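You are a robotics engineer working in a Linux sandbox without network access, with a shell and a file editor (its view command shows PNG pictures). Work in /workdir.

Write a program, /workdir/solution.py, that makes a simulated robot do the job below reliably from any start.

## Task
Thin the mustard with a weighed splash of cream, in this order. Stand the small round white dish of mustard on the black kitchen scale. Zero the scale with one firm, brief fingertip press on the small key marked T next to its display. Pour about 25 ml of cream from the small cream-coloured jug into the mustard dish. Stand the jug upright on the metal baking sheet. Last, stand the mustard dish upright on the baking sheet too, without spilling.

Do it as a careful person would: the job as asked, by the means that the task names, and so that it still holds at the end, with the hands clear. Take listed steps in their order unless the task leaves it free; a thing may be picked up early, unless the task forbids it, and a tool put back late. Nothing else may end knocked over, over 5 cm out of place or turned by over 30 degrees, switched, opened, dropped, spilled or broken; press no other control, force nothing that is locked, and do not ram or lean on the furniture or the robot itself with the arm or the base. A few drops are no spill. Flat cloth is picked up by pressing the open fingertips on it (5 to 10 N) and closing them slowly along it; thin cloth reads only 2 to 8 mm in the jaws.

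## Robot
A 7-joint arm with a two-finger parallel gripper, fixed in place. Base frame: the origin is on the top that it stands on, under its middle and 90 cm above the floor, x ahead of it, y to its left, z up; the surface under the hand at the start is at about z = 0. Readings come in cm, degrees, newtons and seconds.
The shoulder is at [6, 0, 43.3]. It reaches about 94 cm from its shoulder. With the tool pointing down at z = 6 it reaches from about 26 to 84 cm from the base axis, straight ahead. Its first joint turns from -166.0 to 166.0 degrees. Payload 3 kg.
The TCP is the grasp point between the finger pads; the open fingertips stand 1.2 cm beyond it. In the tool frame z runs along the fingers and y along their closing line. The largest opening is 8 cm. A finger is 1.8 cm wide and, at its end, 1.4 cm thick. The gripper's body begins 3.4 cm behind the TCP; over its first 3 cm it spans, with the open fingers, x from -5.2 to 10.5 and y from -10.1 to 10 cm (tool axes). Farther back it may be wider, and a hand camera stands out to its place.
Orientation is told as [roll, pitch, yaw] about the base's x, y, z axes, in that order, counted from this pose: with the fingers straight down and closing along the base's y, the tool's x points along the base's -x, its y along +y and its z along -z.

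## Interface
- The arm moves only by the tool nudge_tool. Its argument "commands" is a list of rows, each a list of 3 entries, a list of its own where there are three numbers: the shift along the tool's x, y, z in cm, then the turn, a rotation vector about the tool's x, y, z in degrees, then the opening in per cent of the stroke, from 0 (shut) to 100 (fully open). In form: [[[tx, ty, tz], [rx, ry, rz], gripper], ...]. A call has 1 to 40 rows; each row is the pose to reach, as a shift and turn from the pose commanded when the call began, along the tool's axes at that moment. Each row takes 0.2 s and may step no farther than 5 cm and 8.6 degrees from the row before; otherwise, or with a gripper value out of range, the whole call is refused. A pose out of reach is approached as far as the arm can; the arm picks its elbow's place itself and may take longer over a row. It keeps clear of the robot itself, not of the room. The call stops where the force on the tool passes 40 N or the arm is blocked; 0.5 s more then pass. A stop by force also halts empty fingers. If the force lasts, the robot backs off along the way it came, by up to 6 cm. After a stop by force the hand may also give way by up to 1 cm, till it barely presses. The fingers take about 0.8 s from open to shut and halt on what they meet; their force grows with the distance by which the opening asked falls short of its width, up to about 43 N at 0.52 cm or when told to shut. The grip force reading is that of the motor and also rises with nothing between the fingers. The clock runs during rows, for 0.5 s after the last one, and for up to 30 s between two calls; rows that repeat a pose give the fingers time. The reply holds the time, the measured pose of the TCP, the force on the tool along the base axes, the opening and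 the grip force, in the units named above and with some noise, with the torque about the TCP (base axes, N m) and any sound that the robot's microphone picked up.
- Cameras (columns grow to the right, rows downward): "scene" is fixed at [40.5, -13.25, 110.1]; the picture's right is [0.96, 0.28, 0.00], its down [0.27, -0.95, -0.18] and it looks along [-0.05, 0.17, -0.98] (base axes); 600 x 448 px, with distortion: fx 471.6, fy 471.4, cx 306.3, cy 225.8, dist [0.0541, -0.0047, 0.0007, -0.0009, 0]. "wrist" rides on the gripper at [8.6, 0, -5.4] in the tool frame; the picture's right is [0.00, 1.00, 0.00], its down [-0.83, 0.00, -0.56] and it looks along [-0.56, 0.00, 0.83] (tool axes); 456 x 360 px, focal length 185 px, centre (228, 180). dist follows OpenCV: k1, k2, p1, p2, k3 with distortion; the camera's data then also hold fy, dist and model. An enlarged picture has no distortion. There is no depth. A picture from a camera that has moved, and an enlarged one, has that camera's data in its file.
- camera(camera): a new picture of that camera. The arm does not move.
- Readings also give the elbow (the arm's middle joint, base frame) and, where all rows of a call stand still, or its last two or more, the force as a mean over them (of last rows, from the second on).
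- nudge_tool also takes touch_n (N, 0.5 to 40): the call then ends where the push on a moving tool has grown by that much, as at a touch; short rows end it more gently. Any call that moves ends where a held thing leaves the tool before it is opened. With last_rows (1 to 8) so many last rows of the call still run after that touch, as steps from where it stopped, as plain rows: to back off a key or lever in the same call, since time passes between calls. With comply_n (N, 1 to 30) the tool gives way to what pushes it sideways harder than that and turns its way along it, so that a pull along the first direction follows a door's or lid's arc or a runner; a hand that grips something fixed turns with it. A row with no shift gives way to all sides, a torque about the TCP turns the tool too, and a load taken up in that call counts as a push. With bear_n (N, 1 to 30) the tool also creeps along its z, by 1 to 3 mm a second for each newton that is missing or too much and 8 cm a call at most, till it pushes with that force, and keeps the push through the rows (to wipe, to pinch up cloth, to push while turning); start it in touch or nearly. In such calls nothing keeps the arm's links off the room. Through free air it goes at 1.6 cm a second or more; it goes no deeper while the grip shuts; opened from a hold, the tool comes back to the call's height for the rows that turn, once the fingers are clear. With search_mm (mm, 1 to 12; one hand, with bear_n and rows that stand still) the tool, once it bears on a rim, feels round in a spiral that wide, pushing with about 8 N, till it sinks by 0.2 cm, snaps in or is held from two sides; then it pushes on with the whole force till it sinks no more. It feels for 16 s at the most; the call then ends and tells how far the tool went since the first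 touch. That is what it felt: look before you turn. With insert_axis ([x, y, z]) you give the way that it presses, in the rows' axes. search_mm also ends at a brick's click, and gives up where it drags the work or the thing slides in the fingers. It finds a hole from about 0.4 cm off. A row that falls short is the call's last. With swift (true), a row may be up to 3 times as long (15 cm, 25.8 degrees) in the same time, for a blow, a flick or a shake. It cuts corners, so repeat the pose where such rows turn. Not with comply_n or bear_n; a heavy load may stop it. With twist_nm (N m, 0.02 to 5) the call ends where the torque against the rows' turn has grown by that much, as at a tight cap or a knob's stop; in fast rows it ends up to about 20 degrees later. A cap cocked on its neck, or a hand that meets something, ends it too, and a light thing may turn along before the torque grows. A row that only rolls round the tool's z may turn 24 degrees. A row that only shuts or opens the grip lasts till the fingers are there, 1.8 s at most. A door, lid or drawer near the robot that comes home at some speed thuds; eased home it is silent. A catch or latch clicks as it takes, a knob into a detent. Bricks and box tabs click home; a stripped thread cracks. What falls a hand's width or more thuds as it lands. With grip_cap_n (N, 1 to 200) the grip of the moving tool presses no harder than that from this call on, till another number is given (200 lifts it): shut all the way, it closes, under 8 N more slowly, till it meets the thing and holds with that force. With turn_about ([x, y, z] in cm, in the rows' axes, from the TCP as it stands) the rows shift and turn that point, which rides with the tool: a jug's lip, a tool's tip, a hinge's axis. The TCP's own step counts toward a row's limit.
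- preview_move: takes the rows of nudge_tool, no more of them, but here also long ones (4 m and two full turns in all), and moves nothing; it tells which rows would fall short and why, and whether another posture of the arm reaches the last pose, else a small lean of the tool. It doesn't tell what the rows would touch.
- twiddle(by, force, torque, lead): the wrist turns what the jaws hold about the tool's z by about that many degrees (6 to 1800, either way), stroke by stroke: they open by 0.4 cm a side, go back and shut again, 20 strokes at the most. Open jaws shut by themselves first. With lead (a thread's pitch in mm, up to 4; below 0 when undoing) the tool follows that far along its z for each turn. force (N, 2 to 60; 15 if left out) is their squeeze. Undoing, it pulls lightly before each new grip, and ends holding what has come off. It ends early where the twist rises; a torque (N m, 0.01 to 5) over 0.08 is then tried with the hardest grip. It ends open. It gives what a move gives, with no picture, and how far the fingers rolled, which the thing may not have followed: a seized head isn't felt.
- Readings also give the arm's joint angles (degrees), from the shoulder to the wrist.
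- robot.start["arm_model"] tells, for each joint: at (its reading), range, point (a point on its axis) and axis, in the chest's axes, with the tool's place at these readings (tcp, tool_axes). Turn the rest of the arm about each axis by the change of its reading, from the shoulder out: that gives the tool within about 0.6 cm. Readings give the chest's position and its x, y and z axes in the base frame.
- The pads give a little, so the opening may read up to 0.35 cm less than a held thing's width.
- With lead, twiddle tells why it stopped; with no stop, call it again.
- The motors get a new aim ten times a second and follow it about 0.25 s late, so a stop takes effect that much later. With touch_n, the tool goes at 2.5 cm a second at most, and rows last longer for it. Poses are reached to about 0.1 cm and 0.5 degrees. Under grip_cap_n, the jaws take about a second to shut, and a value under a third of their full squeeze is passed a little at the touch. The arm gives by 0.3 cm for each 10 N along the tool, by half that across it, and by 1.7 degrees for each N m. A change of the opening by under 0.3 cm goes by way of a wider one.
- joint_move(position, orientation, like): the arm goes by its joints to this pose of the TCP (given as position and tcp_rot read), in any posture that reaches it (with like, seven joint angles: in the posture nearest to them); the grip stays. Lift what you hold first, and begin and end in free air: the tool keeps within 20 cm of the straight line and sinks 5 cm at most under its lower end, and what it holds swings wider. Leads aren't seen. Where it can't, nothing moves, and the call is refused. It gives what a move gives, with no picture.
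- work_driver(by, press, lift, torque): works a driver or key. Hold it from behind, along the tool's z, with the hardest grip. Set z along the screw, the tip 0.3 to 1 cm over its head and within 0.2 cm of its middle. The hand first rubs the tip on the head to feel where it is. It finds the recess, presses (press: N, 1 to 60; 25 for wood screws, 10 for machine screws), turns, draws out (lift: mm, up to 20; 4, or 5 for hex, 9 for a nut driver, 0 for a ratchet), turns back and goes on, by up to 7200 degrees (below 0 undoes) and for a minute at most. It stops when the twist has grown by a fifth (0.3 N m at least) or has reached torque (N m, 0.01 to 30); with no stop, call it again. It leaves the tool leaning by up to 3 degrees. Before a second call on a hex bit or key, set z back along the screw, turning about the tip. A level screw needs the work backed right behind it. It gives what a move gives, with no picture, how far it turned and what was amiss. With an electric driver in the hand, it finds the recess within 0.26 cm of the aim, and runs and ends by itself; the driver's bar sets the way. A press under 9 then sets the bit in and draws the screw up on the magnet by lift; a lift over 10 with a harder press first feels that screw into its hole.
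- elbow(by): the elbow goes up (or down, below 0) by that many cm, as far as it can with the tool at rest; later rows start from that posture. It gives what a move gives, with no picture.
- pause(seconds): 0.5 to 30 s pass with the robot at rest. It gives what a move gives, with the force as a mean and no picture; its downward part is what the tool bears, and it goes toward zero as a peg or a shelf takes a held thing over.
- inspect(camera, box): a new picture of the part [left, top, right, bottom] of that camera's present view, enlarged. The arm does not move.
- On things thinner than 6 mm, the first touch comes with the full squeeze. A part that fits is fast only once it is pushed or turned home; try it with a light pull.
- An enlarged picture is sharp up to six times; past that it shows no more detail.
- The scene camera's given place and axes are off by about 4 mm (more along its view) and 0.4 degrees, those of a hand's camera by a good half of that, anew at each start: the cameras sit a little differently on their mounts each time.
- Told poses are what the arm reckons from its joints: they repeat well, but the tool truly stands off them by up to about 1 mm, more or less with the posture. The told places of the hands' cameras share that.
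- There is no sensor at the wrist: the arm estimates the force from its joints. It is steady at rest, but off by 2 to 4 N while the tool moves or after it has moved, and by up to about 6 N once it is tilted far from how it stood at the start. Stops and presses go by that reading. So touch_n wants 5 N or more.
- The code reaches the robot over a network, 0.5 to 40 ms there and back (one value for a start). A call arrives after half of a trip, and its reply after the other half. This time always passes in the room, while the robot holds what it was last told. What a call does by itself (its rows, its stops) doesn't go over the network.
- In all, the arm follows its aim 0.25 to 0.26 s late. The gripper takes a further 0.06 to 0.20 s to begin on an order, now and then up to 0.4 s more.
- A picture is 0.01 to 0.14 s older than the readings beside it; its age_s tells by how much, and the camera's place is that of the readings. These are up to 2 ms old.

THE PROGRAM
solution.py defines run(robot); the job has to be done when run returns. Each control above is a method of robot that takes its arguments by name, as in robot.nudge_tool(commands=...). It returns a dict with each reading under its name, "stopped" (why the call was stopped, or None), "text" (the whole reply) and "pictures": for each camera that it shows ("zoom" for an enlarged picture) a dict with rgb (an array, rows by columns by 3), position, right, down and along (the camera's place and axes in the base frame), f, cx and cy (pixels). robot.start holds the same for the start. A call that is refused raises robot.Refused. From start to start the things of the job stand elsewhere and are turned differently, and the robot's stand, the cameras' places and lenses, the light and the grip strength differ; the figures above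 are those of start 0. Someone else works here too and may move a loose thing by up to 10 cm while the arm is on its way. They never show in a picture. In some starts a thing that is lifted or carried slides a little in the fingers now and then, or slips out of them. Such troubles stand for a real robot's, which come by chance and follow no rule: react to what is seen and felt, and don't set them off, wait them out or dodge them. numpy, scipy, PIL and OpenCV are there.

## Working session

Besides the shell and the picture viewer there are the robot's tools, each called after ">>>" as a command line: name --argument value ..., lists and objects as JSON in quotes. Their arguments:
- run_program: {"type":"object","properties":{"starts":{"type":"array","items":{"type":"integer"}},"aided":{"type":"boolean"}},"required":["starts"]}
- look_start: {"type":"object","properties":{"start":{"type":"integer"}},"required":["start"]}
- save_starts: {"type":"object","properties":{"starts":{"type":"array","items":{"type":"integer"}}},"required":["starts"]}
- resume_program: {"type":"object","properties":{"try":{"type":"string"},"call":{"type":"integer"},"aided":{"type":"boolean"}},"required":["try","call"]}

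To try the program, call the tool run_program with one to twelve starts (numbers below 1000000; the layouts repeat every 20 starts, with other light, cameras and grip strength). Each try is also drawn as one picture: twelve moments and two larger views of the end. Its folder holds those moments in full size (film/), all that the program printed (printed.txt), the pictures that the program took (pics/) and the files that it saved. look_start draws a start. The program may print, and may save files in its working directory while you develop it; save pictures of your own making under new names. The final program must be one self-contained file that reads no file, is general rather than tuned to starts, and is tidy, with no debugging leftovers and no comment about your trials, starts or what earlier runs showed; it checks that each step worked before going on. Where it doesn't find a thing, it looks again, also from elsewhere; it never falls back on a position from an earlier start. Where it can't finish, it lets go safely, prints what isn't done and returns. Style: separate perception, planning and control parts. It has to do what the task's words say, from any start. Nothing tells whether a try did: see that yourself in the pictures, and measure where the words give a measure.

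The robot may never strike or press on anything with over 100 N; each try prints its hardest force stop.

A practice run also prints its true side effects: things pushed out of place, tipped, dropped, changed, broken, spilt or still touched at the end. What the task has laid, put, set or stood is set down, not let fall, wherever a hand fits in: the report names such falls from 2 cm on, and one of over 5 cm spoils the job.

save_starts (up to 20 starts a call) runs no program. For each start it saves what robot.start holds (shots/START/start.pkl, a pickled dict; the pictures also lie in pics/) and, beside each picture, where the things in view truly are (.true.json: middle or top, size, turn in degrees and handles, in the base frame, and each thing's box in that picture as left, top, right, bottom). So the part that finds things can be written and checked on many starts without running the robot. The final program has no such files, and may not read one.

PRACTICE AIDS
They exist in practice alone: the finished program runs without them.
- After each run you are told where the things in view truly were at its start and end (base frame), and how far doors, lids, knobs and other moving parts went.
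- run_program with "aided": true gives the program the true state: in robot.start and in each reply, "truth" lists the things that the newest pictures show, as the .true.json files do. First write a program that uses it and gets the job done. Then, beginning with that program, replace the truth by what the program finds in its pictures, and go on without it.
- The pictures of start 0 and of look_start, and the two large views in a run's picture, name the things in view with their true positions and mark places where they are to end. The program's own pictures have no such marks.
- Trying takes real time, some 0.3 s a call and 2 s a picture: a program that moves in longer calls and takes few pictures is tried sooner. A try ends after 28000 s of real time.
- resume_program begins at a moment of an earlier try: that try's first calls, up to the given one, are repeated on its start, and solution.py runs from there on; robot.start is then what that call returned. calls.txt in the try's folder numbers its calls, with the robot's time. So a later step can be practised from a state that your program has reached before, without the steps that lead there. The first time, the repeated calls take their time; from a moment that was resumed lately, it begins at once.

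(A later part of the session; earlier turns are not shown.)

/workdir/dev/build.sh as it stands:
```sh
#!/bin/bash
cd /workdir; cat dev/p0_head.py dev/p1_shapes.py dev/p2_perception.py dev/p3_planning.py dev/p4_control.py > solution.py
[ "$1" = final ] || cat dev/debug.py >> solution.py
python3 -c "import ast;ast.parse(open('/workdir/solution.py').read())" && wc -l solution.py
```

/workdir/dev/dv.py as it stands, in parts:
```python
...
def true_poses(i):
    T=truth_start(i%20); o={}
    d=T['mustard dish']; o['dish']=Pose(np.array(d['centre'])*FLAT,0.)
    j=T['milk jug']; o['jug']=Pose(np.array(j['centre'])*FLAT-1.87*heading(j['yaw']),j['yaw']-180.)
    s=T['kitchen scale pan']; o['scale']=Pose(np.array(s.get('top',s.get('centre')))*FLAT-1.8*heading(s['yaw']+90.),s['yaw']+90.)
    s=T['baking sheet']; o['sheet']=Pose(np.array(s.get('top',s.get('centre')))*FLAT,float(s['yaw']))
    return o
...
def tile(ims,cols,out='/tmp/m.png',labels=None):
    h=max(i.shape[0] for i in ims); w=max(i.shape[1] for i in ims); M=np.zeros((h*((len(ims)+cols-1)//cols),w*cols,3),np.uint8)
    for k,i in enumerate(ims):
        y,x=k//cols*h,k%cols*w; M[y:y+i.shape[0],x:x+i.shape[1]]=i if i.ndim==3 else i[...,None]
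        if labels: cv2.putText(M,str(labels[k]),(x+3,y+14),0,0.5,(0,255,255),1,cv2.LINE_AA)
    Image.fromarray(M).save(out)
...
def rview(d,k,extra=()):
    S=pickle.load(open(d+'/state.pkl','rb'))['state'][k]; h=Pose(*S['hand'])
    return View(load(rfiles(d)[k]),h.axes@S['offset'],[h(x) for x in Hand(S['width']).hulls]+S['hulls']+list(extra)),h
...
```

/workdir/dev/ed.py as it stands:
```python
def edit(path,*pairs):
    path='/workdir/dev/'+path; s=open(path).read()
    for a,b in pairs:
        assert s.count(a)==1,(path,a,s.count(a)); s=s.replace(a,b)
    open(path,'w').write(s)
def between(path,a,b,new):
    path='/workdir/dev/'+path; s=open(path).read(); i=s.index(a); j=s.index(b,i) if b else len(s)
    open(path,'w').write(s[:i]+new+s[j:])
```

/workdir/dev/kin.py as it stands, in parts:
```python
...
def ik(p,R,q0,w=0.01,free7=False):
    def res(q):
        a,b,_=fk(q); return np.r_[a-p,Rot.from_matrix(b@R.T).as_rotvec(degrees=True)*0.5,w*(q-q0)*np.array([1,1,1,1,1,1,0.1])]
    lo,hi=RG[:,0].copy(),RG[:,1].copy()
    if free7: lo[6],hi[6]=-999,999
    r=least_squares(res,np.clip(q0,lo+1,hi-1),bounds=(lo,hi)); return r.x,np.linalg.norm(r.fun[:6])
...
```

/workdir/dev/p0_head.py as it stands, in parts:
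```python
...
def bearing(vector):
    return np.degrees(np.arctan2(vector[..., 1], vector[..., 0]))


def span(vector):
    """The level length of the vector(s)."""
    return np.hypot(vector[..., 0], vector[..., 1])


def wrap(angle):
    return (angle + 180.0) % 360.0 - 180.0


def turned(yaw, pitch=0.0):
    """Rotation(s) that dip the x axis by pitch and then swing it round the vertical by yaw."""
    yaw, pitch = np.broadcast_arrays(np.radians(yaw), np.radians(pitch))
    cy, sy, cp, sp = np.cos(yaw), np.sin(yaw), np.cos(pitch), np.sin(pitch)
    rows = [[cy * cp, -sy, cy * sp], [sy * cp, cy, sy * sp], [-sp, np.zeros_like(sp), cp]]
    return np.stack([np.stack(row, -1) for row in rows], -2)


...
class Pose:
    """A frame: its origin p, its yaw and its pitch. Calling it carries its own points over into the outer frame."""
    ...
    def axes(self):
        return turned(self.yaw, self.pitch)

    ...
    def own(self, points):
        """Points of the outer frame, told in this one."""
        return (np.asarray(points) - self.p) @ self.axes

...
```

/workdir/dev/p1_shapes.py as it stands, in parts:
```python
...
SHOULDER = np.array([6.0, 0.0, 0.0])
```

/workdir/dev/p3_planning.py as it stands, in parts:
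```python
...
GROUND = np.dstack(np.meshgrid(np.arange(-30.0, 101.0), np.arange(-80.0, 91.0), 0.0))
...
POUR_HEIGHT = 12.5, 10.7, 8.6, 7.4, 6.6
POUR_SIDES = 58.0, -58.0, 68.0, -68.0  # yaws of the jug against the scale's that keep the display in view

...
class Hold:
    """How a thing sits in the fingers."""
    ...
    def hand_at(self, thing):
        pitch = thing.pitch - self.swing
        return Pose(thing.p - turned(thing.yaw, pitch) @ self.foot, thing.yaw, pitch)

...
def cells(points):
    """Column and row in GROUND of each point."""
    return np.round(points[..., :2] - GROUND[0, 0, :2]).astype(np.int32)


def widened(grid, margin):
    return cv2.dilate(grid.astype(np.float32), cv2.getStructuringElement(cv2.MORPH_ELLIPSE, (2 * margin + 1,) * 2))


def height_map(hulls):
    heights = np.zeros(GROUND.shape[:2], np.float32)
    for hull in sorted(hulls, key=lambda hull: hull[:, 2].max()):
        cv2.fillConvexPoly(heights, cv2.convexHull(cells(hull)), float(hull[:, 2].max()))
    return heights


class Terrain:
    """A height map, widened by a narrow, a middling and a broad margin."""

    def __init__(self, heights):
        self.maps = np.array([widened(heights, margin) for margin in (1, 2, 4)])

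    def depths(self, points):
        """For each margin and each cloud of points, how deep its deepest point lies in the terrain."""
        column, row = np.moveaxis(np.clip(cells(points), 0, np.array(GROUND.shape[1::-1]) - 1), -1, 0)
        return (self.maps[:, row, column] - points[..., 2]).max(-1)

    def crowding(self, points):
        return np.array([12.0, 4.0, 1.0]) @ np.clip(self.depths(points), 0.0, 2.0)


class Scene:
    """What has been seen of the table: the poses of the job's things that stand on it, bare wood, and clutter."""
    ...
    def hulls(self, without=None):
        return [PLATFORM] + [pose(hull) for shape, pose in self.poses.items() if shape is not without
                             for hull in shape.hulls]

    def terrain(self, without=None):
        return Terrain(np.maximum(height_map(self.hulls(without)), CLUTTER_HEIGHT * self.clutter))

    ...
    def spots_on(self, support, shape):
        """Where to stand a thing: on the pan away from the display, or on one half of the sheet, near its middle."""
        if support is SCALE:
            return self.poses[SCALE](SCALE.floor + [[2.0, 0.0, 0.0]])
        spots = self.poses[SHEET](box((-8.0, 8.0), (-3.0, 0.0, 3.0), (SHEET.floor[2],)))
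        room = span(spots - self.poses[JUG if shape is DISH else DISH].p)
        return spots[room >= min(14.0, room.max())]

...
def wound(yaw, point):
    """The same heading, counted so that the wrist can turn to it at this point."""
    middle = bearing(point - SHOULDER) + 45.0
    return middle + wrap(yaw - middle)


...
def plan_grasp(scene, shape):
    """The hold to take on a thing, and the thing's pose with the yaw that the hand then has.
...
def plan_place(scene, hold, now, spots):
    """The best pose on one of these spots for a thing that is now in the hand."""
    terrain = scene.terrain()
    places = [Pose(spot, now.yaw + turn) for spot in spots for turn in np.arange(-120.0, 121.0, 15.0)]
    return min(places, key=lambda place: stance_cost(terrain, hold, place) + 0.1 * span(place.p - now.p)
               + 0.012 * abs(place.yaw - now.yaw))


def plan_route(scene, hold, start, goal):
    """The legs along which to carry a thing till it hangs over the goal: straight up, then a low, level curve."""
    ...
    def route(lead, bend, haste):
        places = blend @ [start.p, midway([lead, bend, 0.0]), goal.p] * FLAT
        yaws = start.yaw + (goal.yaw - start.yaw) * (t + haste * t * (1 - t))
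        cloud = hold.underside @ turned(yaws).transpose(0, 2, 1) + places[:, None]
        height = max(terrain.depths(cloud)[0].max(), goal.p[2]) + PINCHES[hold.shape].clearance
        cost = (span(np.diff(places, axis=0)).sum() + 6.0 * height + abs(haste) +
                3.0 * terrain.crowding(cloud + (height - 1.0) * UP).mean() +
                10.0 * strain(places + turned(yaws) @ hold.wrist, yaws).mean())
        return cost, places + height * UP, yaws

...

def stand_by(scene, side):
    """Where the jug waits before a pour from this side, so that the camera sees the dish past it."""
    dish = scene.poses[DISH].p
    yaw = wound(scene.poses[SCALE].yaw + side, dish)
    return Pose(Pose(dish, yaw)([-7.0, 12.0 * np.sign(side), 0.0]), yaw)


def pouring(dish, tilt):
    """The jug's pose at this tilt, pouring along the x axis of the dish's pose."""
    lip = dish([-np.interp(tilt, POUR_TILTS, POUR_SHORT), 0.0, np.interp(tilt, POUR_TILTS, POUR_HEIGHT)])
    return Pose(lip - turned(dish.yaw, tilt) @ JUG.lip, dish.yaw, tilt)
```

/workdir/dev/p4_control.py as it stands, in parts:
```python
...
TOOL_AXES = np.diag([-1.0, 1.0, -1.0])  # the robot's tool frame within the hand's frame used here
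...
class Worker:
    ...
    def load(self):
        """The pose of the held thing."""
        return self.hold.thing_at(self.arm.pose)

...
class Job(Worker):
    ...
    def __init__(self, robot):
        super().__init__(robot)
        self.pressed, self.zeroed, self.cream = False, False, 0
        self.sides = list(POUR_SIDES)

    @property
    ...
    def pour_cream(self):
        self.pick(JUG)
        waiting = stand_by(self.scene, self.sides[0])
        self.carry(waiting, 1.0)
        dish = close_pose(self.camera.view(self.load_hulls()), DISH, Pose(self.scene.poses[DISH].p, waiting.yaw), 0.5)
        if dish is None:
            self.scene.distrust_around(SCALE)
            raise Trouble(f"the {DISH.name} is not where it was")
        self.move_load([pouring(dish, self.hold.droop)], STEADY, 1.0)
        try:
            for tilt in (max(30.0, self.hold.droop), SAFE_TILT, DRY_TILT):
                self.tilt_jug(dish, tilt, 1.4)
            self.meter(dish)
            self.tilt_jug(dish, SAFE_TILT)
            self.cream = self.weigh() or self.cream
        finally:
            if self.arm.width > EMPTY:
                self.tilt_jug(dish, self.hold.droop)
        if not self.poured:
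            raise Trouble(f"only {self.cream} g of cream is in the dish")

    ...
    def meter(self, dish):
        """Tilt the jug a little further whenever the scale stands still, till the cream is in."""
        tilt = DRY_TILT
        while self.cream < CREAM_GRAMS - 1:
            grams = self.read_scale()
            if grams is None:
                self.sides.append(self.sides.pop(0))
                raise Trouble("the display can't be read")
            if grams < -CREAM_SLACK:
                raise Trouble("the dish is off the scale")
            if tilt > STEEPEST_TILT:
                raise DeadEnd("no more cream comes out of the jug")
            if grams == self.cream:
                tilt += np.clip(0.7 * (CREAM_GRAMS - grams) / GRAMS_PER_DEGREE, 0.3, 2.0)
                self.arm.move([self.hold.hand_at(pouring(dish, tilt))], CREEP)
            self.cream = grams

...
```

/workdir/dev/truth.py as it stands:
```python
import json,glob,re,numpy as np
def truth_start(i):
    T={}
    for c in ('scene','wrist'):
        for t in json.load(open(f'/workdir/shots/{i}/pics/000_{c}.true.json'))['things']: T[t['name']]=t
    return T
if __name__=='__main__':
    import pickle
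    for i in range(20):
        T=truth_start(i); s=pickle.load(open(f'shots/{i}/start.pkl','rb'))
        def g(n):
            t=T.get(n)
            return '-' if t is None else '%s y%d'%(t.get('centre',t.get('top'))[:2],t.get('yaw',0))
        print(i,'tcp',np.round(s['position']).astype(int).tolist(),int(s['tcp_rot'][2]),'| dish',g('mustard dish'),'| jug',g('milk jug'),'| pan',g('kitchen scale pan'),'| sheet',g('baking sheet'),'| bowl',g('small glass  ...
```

View /tmp/m.png

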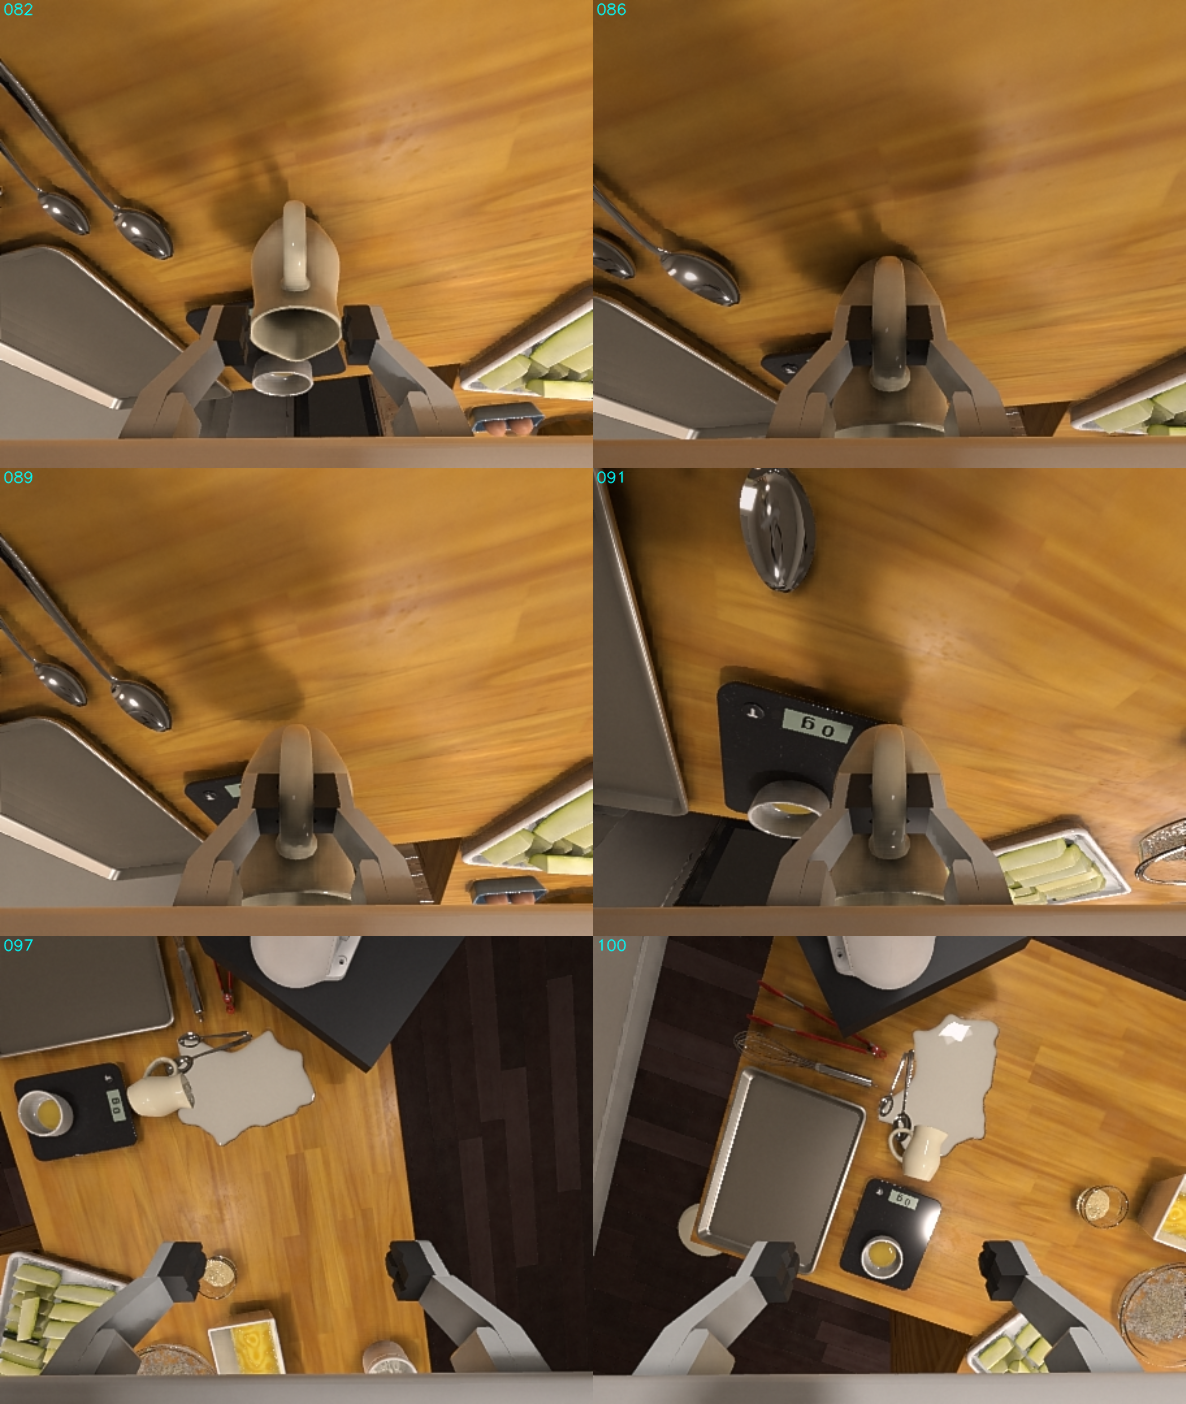

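```bash
cd /workdir && cat > /tmp/k1.py <<'EOF'
exec(open('/workdir/dev/dv.py').read())
from kin import ik,fk,RG
print(RG.tolist())
seen=set()
hold=Hold(JUG,-turned(0.0,4.0)@np.array([-5.95,0,8.1]),4.0)
for n in range(20):
    T=true_poses(n); sc=T['scale']; key=(tuple(sc.p.round()),round(sc.yaw))
    print(n,'jug in scale frame',sc.own(T['jug'].p).round()[:2],'yaw',round(wrap(T['jug'].yaw-sc.yaw)),'dish',sc.own(T['dish'].p).round()[:2],'sheet',sc.own(T['sheet'].p).round()[:2])
    if key in seen: continue
    seen.add(key); print('  scale',key)
    for side in (-58,):
        dish=Pose(sc([3.8,0,1.8]),sc.yaw+side)
        h=hold.hand_at(Pose(sc([-3,14,3.]),sc.yaw)); b=float(bearing(h.p-SHOULDER))
        q=np.array([b,25,0,140,0,15,b-h.yaw])
        for hh in [h]+[hold.hand_at(pouring(dish,t)) for t in (0,15,30,46,56,66,76)]:
            q,e=ik(hh.p,hh.axes@TOOL_AXES,q,w=0.005); print('     ',hh.p.round(),round(hh.pitch),q.round().astype(int).tolist(),round(e,2))
EOF
python3 /tmp/k1.py; grep -v 'best\|pic \|held_pose\|camera_offset\|locate' runs/021_start62/log.txt | awk '/>> pour_cream/{f=1} />> jug_to_sheet/{f=0} f' | grep ' q ' | cut -c1-130 | awk 'NR>8 && (NR<16 || NR%8==0)'
```

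```text
[[-164.0, 164.0], [-99.0, 99.0], [-164.0, 164.0], [6.0, 174.0], [-164.0, 164.0], [-33.0, 179.0], [-209.0, 119.0]]
0 jug in scale frame [-30.   4.] yaw -29 dish [-0. 17.] sheet [ -4. -26.]
  scale ((np.float64(53.0), np.float64(17.0), np.float64(0.0)), 0)
      [44. 31. 11.] -4 [43, 29, -4, 138, -4, 10, 44] 0.0
      [47. 33. 12.] -4 [44, 30, -5, 130, -4, 21, 103] 0.0
      [48. 31. 14.] 11 [29, 28, 7, 131, 21, 22, 74] 0.0
      [49. 29. 16.] 26 [18, 27, 11, 128, 40, 34, 51] 0.0
      [51. 26. 16.] 42 [8, 30, 12, 123, 48, 50, 38] 0.0
      [53. 24. 16.] 52 [2, 35, 11, 117, 49, 61, 33] 0.0
      [54. 22. 17.] 62 [-2, 40, 11, 112, 50, 72, 31] 0.0
      [54. 21. 17.] 72 [-7, 45, 12, 107, 51, 82, 30] 0.0
1 jug in scale frame [-38.  17.] yaw 6 dish [-10.  30.] sheet [ -4. -26.]
2 jug in scale frame [-37.  19.] yaw 98 dish [ 9. 18.] sheet [ -4. -26.]
  scale ((np.float64(53.0), np.float64(12.0), np.float64(0.0)), 0)
      [44. 26. 11.] -4 [39, 27, -4, 144, -3, 6, 39] 0.0
      [47. 28. 12.] -4 [41, 27, -6, 136, -5, 17, 99] 0.0
      [48. 26. 14.] 11 [25, 25, 7, 136, 23, 21, 67] 0.0
      [49. 24. 16.] 26 [14, 24, 10, 132, 40, 35, 46] 0.0
      [51. 21. 16.] 42 [5, 29, 9, 125, 46, 53, 34] 0.0
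      [53. 19. 16.] 52 [0, 34, 8, 119, 47, 64, 30] 0.0
      [54. 17. 17.] 62 [-5, 39, 9, 113, 48, 75, 28] 0.0
      [54. 16. 17.] 72 [-9, 44, 9, 107, 48, 86, 28] 0.0
3 jug in scale frame [-32.  16.] yaw -173 dish [-9. 26.] sheet [  2. -27.]
4 jug in scale frame [-37.  27.] yaw -55 dish [-16.  27.] sheet [ -4. -26.]
5 jug in scale frame [-11.  25.] yaw -46 dish [ 1. 18.] sheet [ -4. -26.]
6 jug in scale frame [-44.  10.] yaw -27 dish [-7. 17.] sheet [ -4. -27.]
  scale ((np.float64(50.0), np.float64(-25.0), np.float64(0.0)), -45)
      [53. -9. 11.] -4 [-7, 28, -4, 140, -3, 8, 38] 0.0
      [ 56. -10.  12.] -4 [-5, 29, -5, 132, -5, 19, 98] 0.0
      [ 56. -12.  14.] 11 [-21, 27, 6, 132, 21, 23, 69] 0.0
      [ 55. -15.  16.] 26 [-31, 26, 10, 128, 38, 36, 48] 0.0
      [ 55. -18.  16.] 42 [-41, 31, 10, 121, 45, 53, 36] 0.0
      [ 54. -21.  16.] 52 [-46, 36, 10, 115, 46, 65, 32] 0.0
      [ 54. -22.  17.] 62 [-51, 41, 10, 109, 47, 75, 30] 0.0
      [ 53. -24.  17.] 72 [-55, 46, 11, 103, 48, 86, 30] 0.0
7 jug in scale frame [-19.  25.] yaw -26 dish [ 1. 15.] sheet [  2. -29.]
8 jug in scale frame [-37.  21.] yaw -74 dish [-14.  26.] sheet [ -2. -31.]
9 jug in scale frame [-25.  11.] yaw 76 dish [13. 15.] sheet [  0. -31.]
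  scale ((np.float64(53.0), np.float64(22.0), np.float64(0.0)), 0)
      [44. 36. 11.] -4 [47, 32, -3, 132, -4, 14, 48] 0.0
      [47. 38. 12.] -4 [48, 33, -4, 123, -4, 25, 106] 0.0
      [48. 36. 14.] 11 [33, 31, 7, 125, 19, 24, 80] 0.0
      [49. 34. 16.] 26 [21, 30, 12, 124, 39, 33, 56] 0.0
      [51. 31. 16.] 42 [11, 33, 14, 119, 49, 48, 42] 0.0
      [53. 29. 16.] 52 [5, 37, 14, 115, 51, 58, 36] 0.0
      [54. 27. 17.] 62 [1, 41, 14, 110, 53, 68, 33] 0.0
      [54. 26. 17.] 72 [-4, 46, 15, 106, 54, 78, 32] 0.0
10 jug in scale frame [-39.  17.] yaw -42 dish [13. 15.] sheet [ -4. -26.]
11 jug in scale frame [-33.  21.] yaw 80 dish [ 3. 18.] sheet [ -4. -26.]
12 jug in scale frame [-38.  23.] yaw -21 dish [-14.  23.] sheet [ -4. -26.]
13 jug in scale frame [-23.  16.] yaw 93 dish [-2. 18.] sheet [ -4. -27.]
  scale ((np.float64(53.0), np.float64(-22.0), np.float64(0.0)), -45)
      [57. -6. 11.] -4 [-3, 31, -3, 135, -4, 12, 43] 0.0
      [60. -6. 12.] -4 [-2, 32, -4, 126, -4, 23, 102] 0.0
      [59. -8. 14.] 11 [-16, 29, 6, 127, 19, 24, 75] 0.0
      [ 59. -11.  16.] 26 [-28, 29, 11, 125, 37, 35, 53] 0.0
      [ 58. -15.  16.] 42 [-37, 33, 12, 119, 46, 51, 40] 0.0
      [ 57. -17.  16.] 52 [-43, 37, 12, 114, 48, 62, 35] 0.0
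      [ 57. -19.  17.] 62 [-48, 42, 13, 108, 49, 72, 33] 0.0
      [ 57. -20.  17.] 72 [-52, 47, 14, 103, 50, 82, 32] 0.0
14 jug in scale frame [-22.  21.] yaw -25 dish [-6. 19.] sheet [ -4. -27.]
  scale ((np.float64(40.0), np.float64(35.0), np.float64(0.0)), 45)
      [23. 39. 11.] -4 [70, 25, -3, 150, -2, 2, 23] 0.0
      [24. 42. 12.] -4 [75, 24, -7, 143, -6, 12, 87] 0.0
      [26. 42. 14.] 11 [59, 22, 5, 140, 24, 22, 54] 0.0
      [29. 41. 16.] 26 [50, 23, 6, 134, 36, 40, 38] 0.0
      [32. 40. 16.] 42 [41, 29, 5, 123, 39, 59, 29] 0.0
      [35. 40. 16.] 52 [36, 35, 5, 115, 39, 71, 27] 0.0
      [36. 39. 17.] 62 [32, 42, 5, 107, 40, 83, 26] 0.0
      [38. 39. 17.] 72 [28, 48, 6, 99, 41, 94, 26] 0.0
15 jug in scale frame [-25.   9.] yaw -132 dish [-2. 19.] sheet [ -4. -26.]
16 jug in scale frame [-25.  23.] yaw 62 dish [ 5. 16.] sheet [ -4. -26.]
17 jug in scale frame [-17.   8.] yaw -15 dish [-21.  22.] sheet [ -4. -27.]
18 jug in scale frame [-12.  20.] yaw -43 dish [ 1. 16.] sheet [ -4. -26.]
19 jug in scale frame [-27.  12.] yaw -146 dish [-3. 16.] sheet [ -4. -26.]
 101.3 P([39.8, 18.1, 13.0] y75 p-4) w1.25 g28 q [31, 18, 3, 156, 33, 3, -74] F [0, 1, -4]  
 104.6 P([39.7, 6.8, 13.0] y58 p-4) w1.25 g28 q [10, 16, 10, 162, 42, 0, -82] F [-1, 1, -4]  
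 108.1 P([46.8, -4.6, 12.6] y58 p-4) w1.25 g28 q [0, 20, -2, 151, 31, 8, -90] F [0, 1, -4]  
 112.9 P([49.7, -0.2, 15.9] y58 p26) w1.25 g28 q [48, 27, -40, 138, -4, 39, -46] F [0, 0, -4]  
 116.2 P([51.5, 2.9, 16.6] y58 p42) w1.25 g28 q [53, 36, -39, 124, -7, 58, -39] F [1, -1, -6]  
 118.9 P([52.9, 5.1, 16.4] y58 p52) w1.25 g28 q [54, 44, -37, 113, -8, 71, -37] F [-1, -1, -5]  
 120.9 P([52.9, 5.1, 16.4] y58 p52) w1.25 g28 q [54, 44, -37, 113, -8, 71, -37] F [0, -1, -5]  
 122.3 P([53.1, 5.4, 16.4] y58 p54) w1.25 g28 q [54, 46, -38, 111, -7, 73, -38] F [0, 1, -6]  
 133.6 P([53.6, 6.3, 16.5] y58 p60) w1.25 g28 q [54, 51, -37, 105, -8, 81, -38] F [-1, 0, -4]  
 144.8 P([53.7, 6.4, 16.7] y58 p62) w1.25 g28 q [54, 52, -37, 104, -9, 82, -38] F [1, 1, -5]  
 155.4 P([53.8, 6.6, 16.8] y58 p63) w1.25 g28 q [54, 52, -37, 102, -9, 85, -38] F [-1, 0, -4]  
```

```bash
cd /workdir && cat > /tmp/e5.py <<'EOF'
exec(open('/workdir/dev/ed.py').read())
edit('p3_planning.py',
('''    """A height map, widened by a narrow, a middling and a broad margin."""

    def __init__(self, heights):
        self.maps = np.array([widened(heights, margin) for margin in (1, 2, 4)])

    def depths(self, points):
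        """For each margin and each cloud of points, how deep its deepest point lies in the terrain."""
        column, row = np.moveaxis(np.clip(cells(points), 0, np.array(GROUND.shape[1::-1]) - 1), -1, 0)
        return (self.maps[:, row, column] - points[..., 2]).max(-1)
''','''    """A height map, widened by a narrow, a middling and a broad margin, and the bands along its edges."""

    def __init__(self, heights):
        self.maps = np.array([widened(heights, margin) for margin in (1, 2, 4)])
        self.edges = widened(heights, 3) + widened(-heights, 3) > 1.0

    def depths(self, points):
        """For each margin and each cloud of points, how deep its deepest point lies in the terrain."""
        return (looked_up(self.maps, points) - points[..., 2]).max(-1)

    def uneven(self, points):
        """Whether a thing that fell at these points would land across an edge."""
        return looked_up(self.edges, points)
'''),
('''def widened(grid, margin):''','''def looked_up(grids, points):
    column, row = np.moveaxis(np.clip(cells(points), 0, np.array(GROUND.shape[1::-1]) - 1), -1, 0)
    return grids[..., row, column]


def widened(grid, margin):'''),
('''        cost = (span(np.diff(places, axis=0)).sum() + 6.0 * height + abs(haste) +
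''','''        cost = (span(np.diff(places, axis=0)) @ (1.0 + 2.0 * terrain.uneven(places[1:])) + 6.0 * height + abs(haste) +
'''),
('''def stand_by(scene, side):
    """Where the jug waits before a pour from this side, so that the camera sees the dish past it."""
    dish = scene.poses[DISH].p
    yaw = wound(scene.poses[SCALE].yaw + side, dish)
    return Pose(Pose(dish, yaw)([-7.0, 12.0 * np.sign(side), 0.0]), yaw)
''','''def plan_pours(scene):
    """The ways to pour, those on the side away from the sheet first.

    Each is the pose in which the jug waits beside the scale while the camera sees the dish, and the yaw to pour at.
    """
    scale, pours = scene.poses[SCALE], []
    for turn in POUR_TURNS:
        yaw = wound(scale.yaw + turn, scale.p)
        pours.append((Pose(scale([-3.0, -14.0 * np.sign(turn), 0.0]), yaw - turn), yaw))
    return sorted(pours, key=lambda pour: -span(pour[0].p - scene.poses[SHEET].p))
'''),
("POUR_SIDES = 58.0","POUR_TURNS = 58.0"))
edit('p4_control.py',
('''        self.sides = list(POUR_SIDES)
''','''        self.blind_pours = 0
'''),
('''        waiting = stand_by(self.scene, self.sides[0])
''','''        pours = plan_pours(self.scene)
        waiting, yaw = pours[self.blind_pours % len(pours)]
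'''),
("Pose(self.scene.poses[DISH].p, waiting.yaw), 0.5)","Pose(self.scene.poses[DISH].p, yaw), 0.5)"),
("                self.sides.append(self.sides.pop(0))\n","                self.blind_pours += 1\n"))
EOF
python3 /tmp/e5.py && cat > /tmp/r1.py <<'EOF'
exec(open('/workdir/dev/dv.py').read())
ims=[];lab=[]
for d in sorted(glob.glob('/workdir/runs/021_start*'))[::1]+['/workdir/runs/016_start57','/workdir/runs/016_start58','/workdir/runs/016_start26']:
    n=int(d.split('start')[1]); T=true_poses(n); maps=pickle.load(open(d+'/state.pkl','rb'))['maps']
    sc=Scene(); sc.poses={SCALE:T['scale'],SHEET:T['sheet'],DISH:T['dish'],JUG:T['jug']}; sc.bare,sc.clutter=maps[2][0],maps[2][1]
    R=[]
    def go(shape,goalf,start=None):
        if start is None: hold,pose=plan_grasp(sc,shape); del sc.poses[shape]
        else: hold,pose=start
        goal=goalf(hold,pose); legs=plan_route(sc,hold,pose,goal); P=np.array([p.p for l in legs for p in l]); t=sc.terrain()
        R.append((P,span(np.diff(P,axis=0))@t.uneven(P[1:]),goal.yaw-pose.yaw)); return hold,goal
    h,g=go(DISH,lambda h,p:plan_place(sc,h,p,sc.spots_on(SCALE,DISH))); sc.poses[DISH]=g
    w,yaw=plan_pours(sc)[0]
    h,g=go(JUG,lambda h,p:w)
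    now=pouring(Pose(sc.poses[DISH].p,yaw),0.0)
    h,g=go(JUG,lambda h,p:plan_place(sc,h,p,sc.spots_on(SHEET,JUG)),(h,now)); sc.poses[JUG]=g
    H=np.maximum(height_map(sc.hulls()),6*sc.clutter)
    go(DISH,lambda h,p:plan_place(sc,h,p,sc.spots_on(SHEET,DISH)))
    im=cv2.cvtColor(cv2.resize(np.clip(40+np.sqrt(H)*65,0,255).astype(np.uint8),None,fx=4,fy=4,interpolation=0),cv2.COLOR_GRAY2RGB)
    for (P,e,t),c in zip(R,((255,255,0),(255,0,0),(0,160,255),(0,255,0))):
        cv2.polylines(im,[((P[:,:2]-GROUND[0,0,:2]+0.5)*4).astype(np.int32)],False,c,2)
    c=((T['scale'].p[:2]-GROUND[0,0,:2])*4).astype(int)
    ims.append(im[max(c[1]-160,0):c[1]+150,c[0]-190:c[0]+100][::-1]); lab.append(n)
    print(n,' | '.join('z%.1f len%.0f edge%.0f turn%.0f'%(P[0,2],span(np.diff(P,axis=0)).sum(),e,t) for P,e,t in R))
tile(ims,5,labels=lab)
EOF
python3 /tmp/r1.py
```

```text
60 z4.4 len18 edge6 turn0 | z6.8 len30 edge0 turn29 | z4.8 len41 edge19 turn0 | z4.4 len35 edge14 turn-15
61 z4.4 len34 edge5 turn0 | z3.2 len36 edge0 turn-6 | z4.8 len41 edge19 turn0 | z4.4 len35 edge14 turn-15
62 z4.4 len19 edge6 turn0 | z3.2 len38 edge0 turn-98 | z4.8 len41 edge18 turn0 | z4.4 len33 edge12 turn-30
63 z4.4 len30 edge6 turn0 | z3.0 len29 edge0 turn-187 | z4.8 len34 edge16 turn0 | z4.4 len35 edge16 turn-45
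64 z4.4 len34 edge7 turn0 | z3.0 len37 edge0 turn-305 | z4.8 len41 edge19 turn0 | z4.4 len35 edge14 turn-15
65 z4.4 len18 edge6 turn0 | z3.0 len13 edge0 turn46 | z4.8 len41 edge19 turn0 | z4.4 len35 edge14 turn-15
66 z4.4 len22 edge6 turn0 | z3.2 len42 edge0 turn27 | z4.8 len38 edge16 turn0 | z4.4 len35 edge12 turn0
67 z4.4 len15 edge6 turn0 | z3.0 len20 edge0 turn26 | z4.8 len38 edge18 turn0 | z4.4 len28 edge13 turn-90
68 z4.4 len33 edge6 turn0 | z3.0 len34 edge0 turn-286 | z4.8 len50 edge19 turn0 | z4.4 len34 edge14 turn0
69 z4.4 len18 edge7 turn0 | z3.2 len23 edge0 turn-76 | z4.8 len49 edge20 turn0 | z4.4 len37 edge13 turn0
70 z4.4 len17 edge7 turn0 | z3.0 len37 edge0 turn42 | z4.8 len41 edge18 turn0 | z4.4 len33 edge12 turn-30
71 z4.4 len18 edge6 turn0 | z3.0 len31 edge0 turn-80 | z4.8 len41 edge18 turn0 | z4.4 len33 edge12 turn-30
57 z4.4 len37 edge6 turn-60 | z3.0 len20 edge0 turn15 | z4.8 len41 edge17 turn15 | z4.4 len32 edge13 turn-30
58 z4.4 len17 edge6 turn0 | z3.0 len10 edge0 turn43 | z4.8 len41 edge18 turn0 | z4.4 len33 edge12 turn-30
26 z4.4 len22 edge6 turn0 | z3.2 len42 edge0 turn27 | z4.8 len38 edge16 turn0 | z4.4 len35 edge12 turn0
```

View /tmp/m.png

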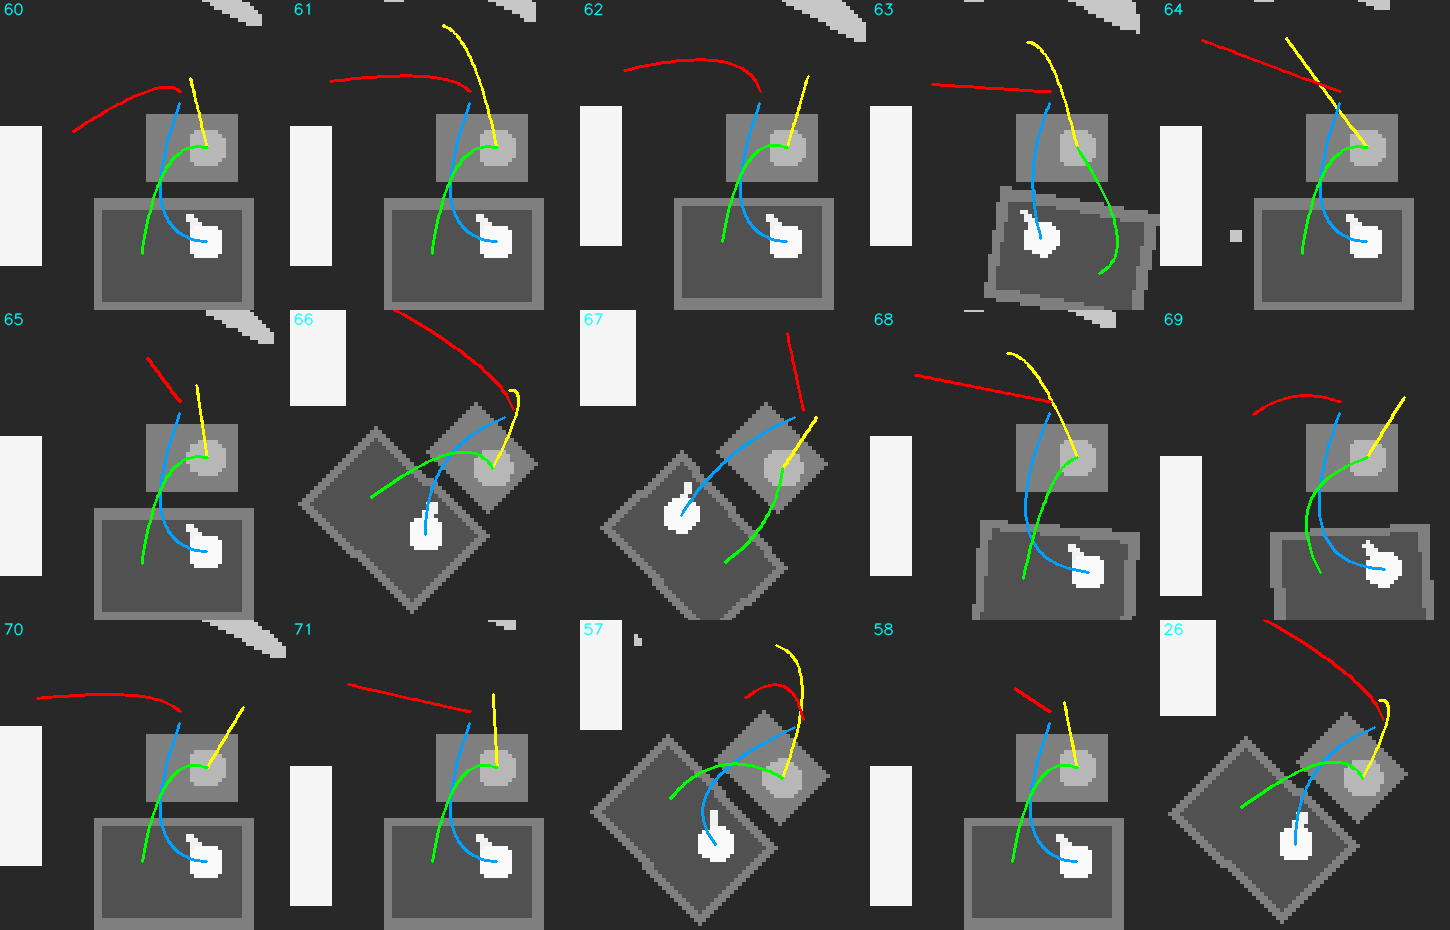

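```bash
cd /workdir && dev/build.sh final && cp solution.py dev/solution_v7.py && awk 'length>120' solution.py | grep -vc '#' ; dev/build.sh
```

```text
1330 solution.py
1
1403 solution.py
```

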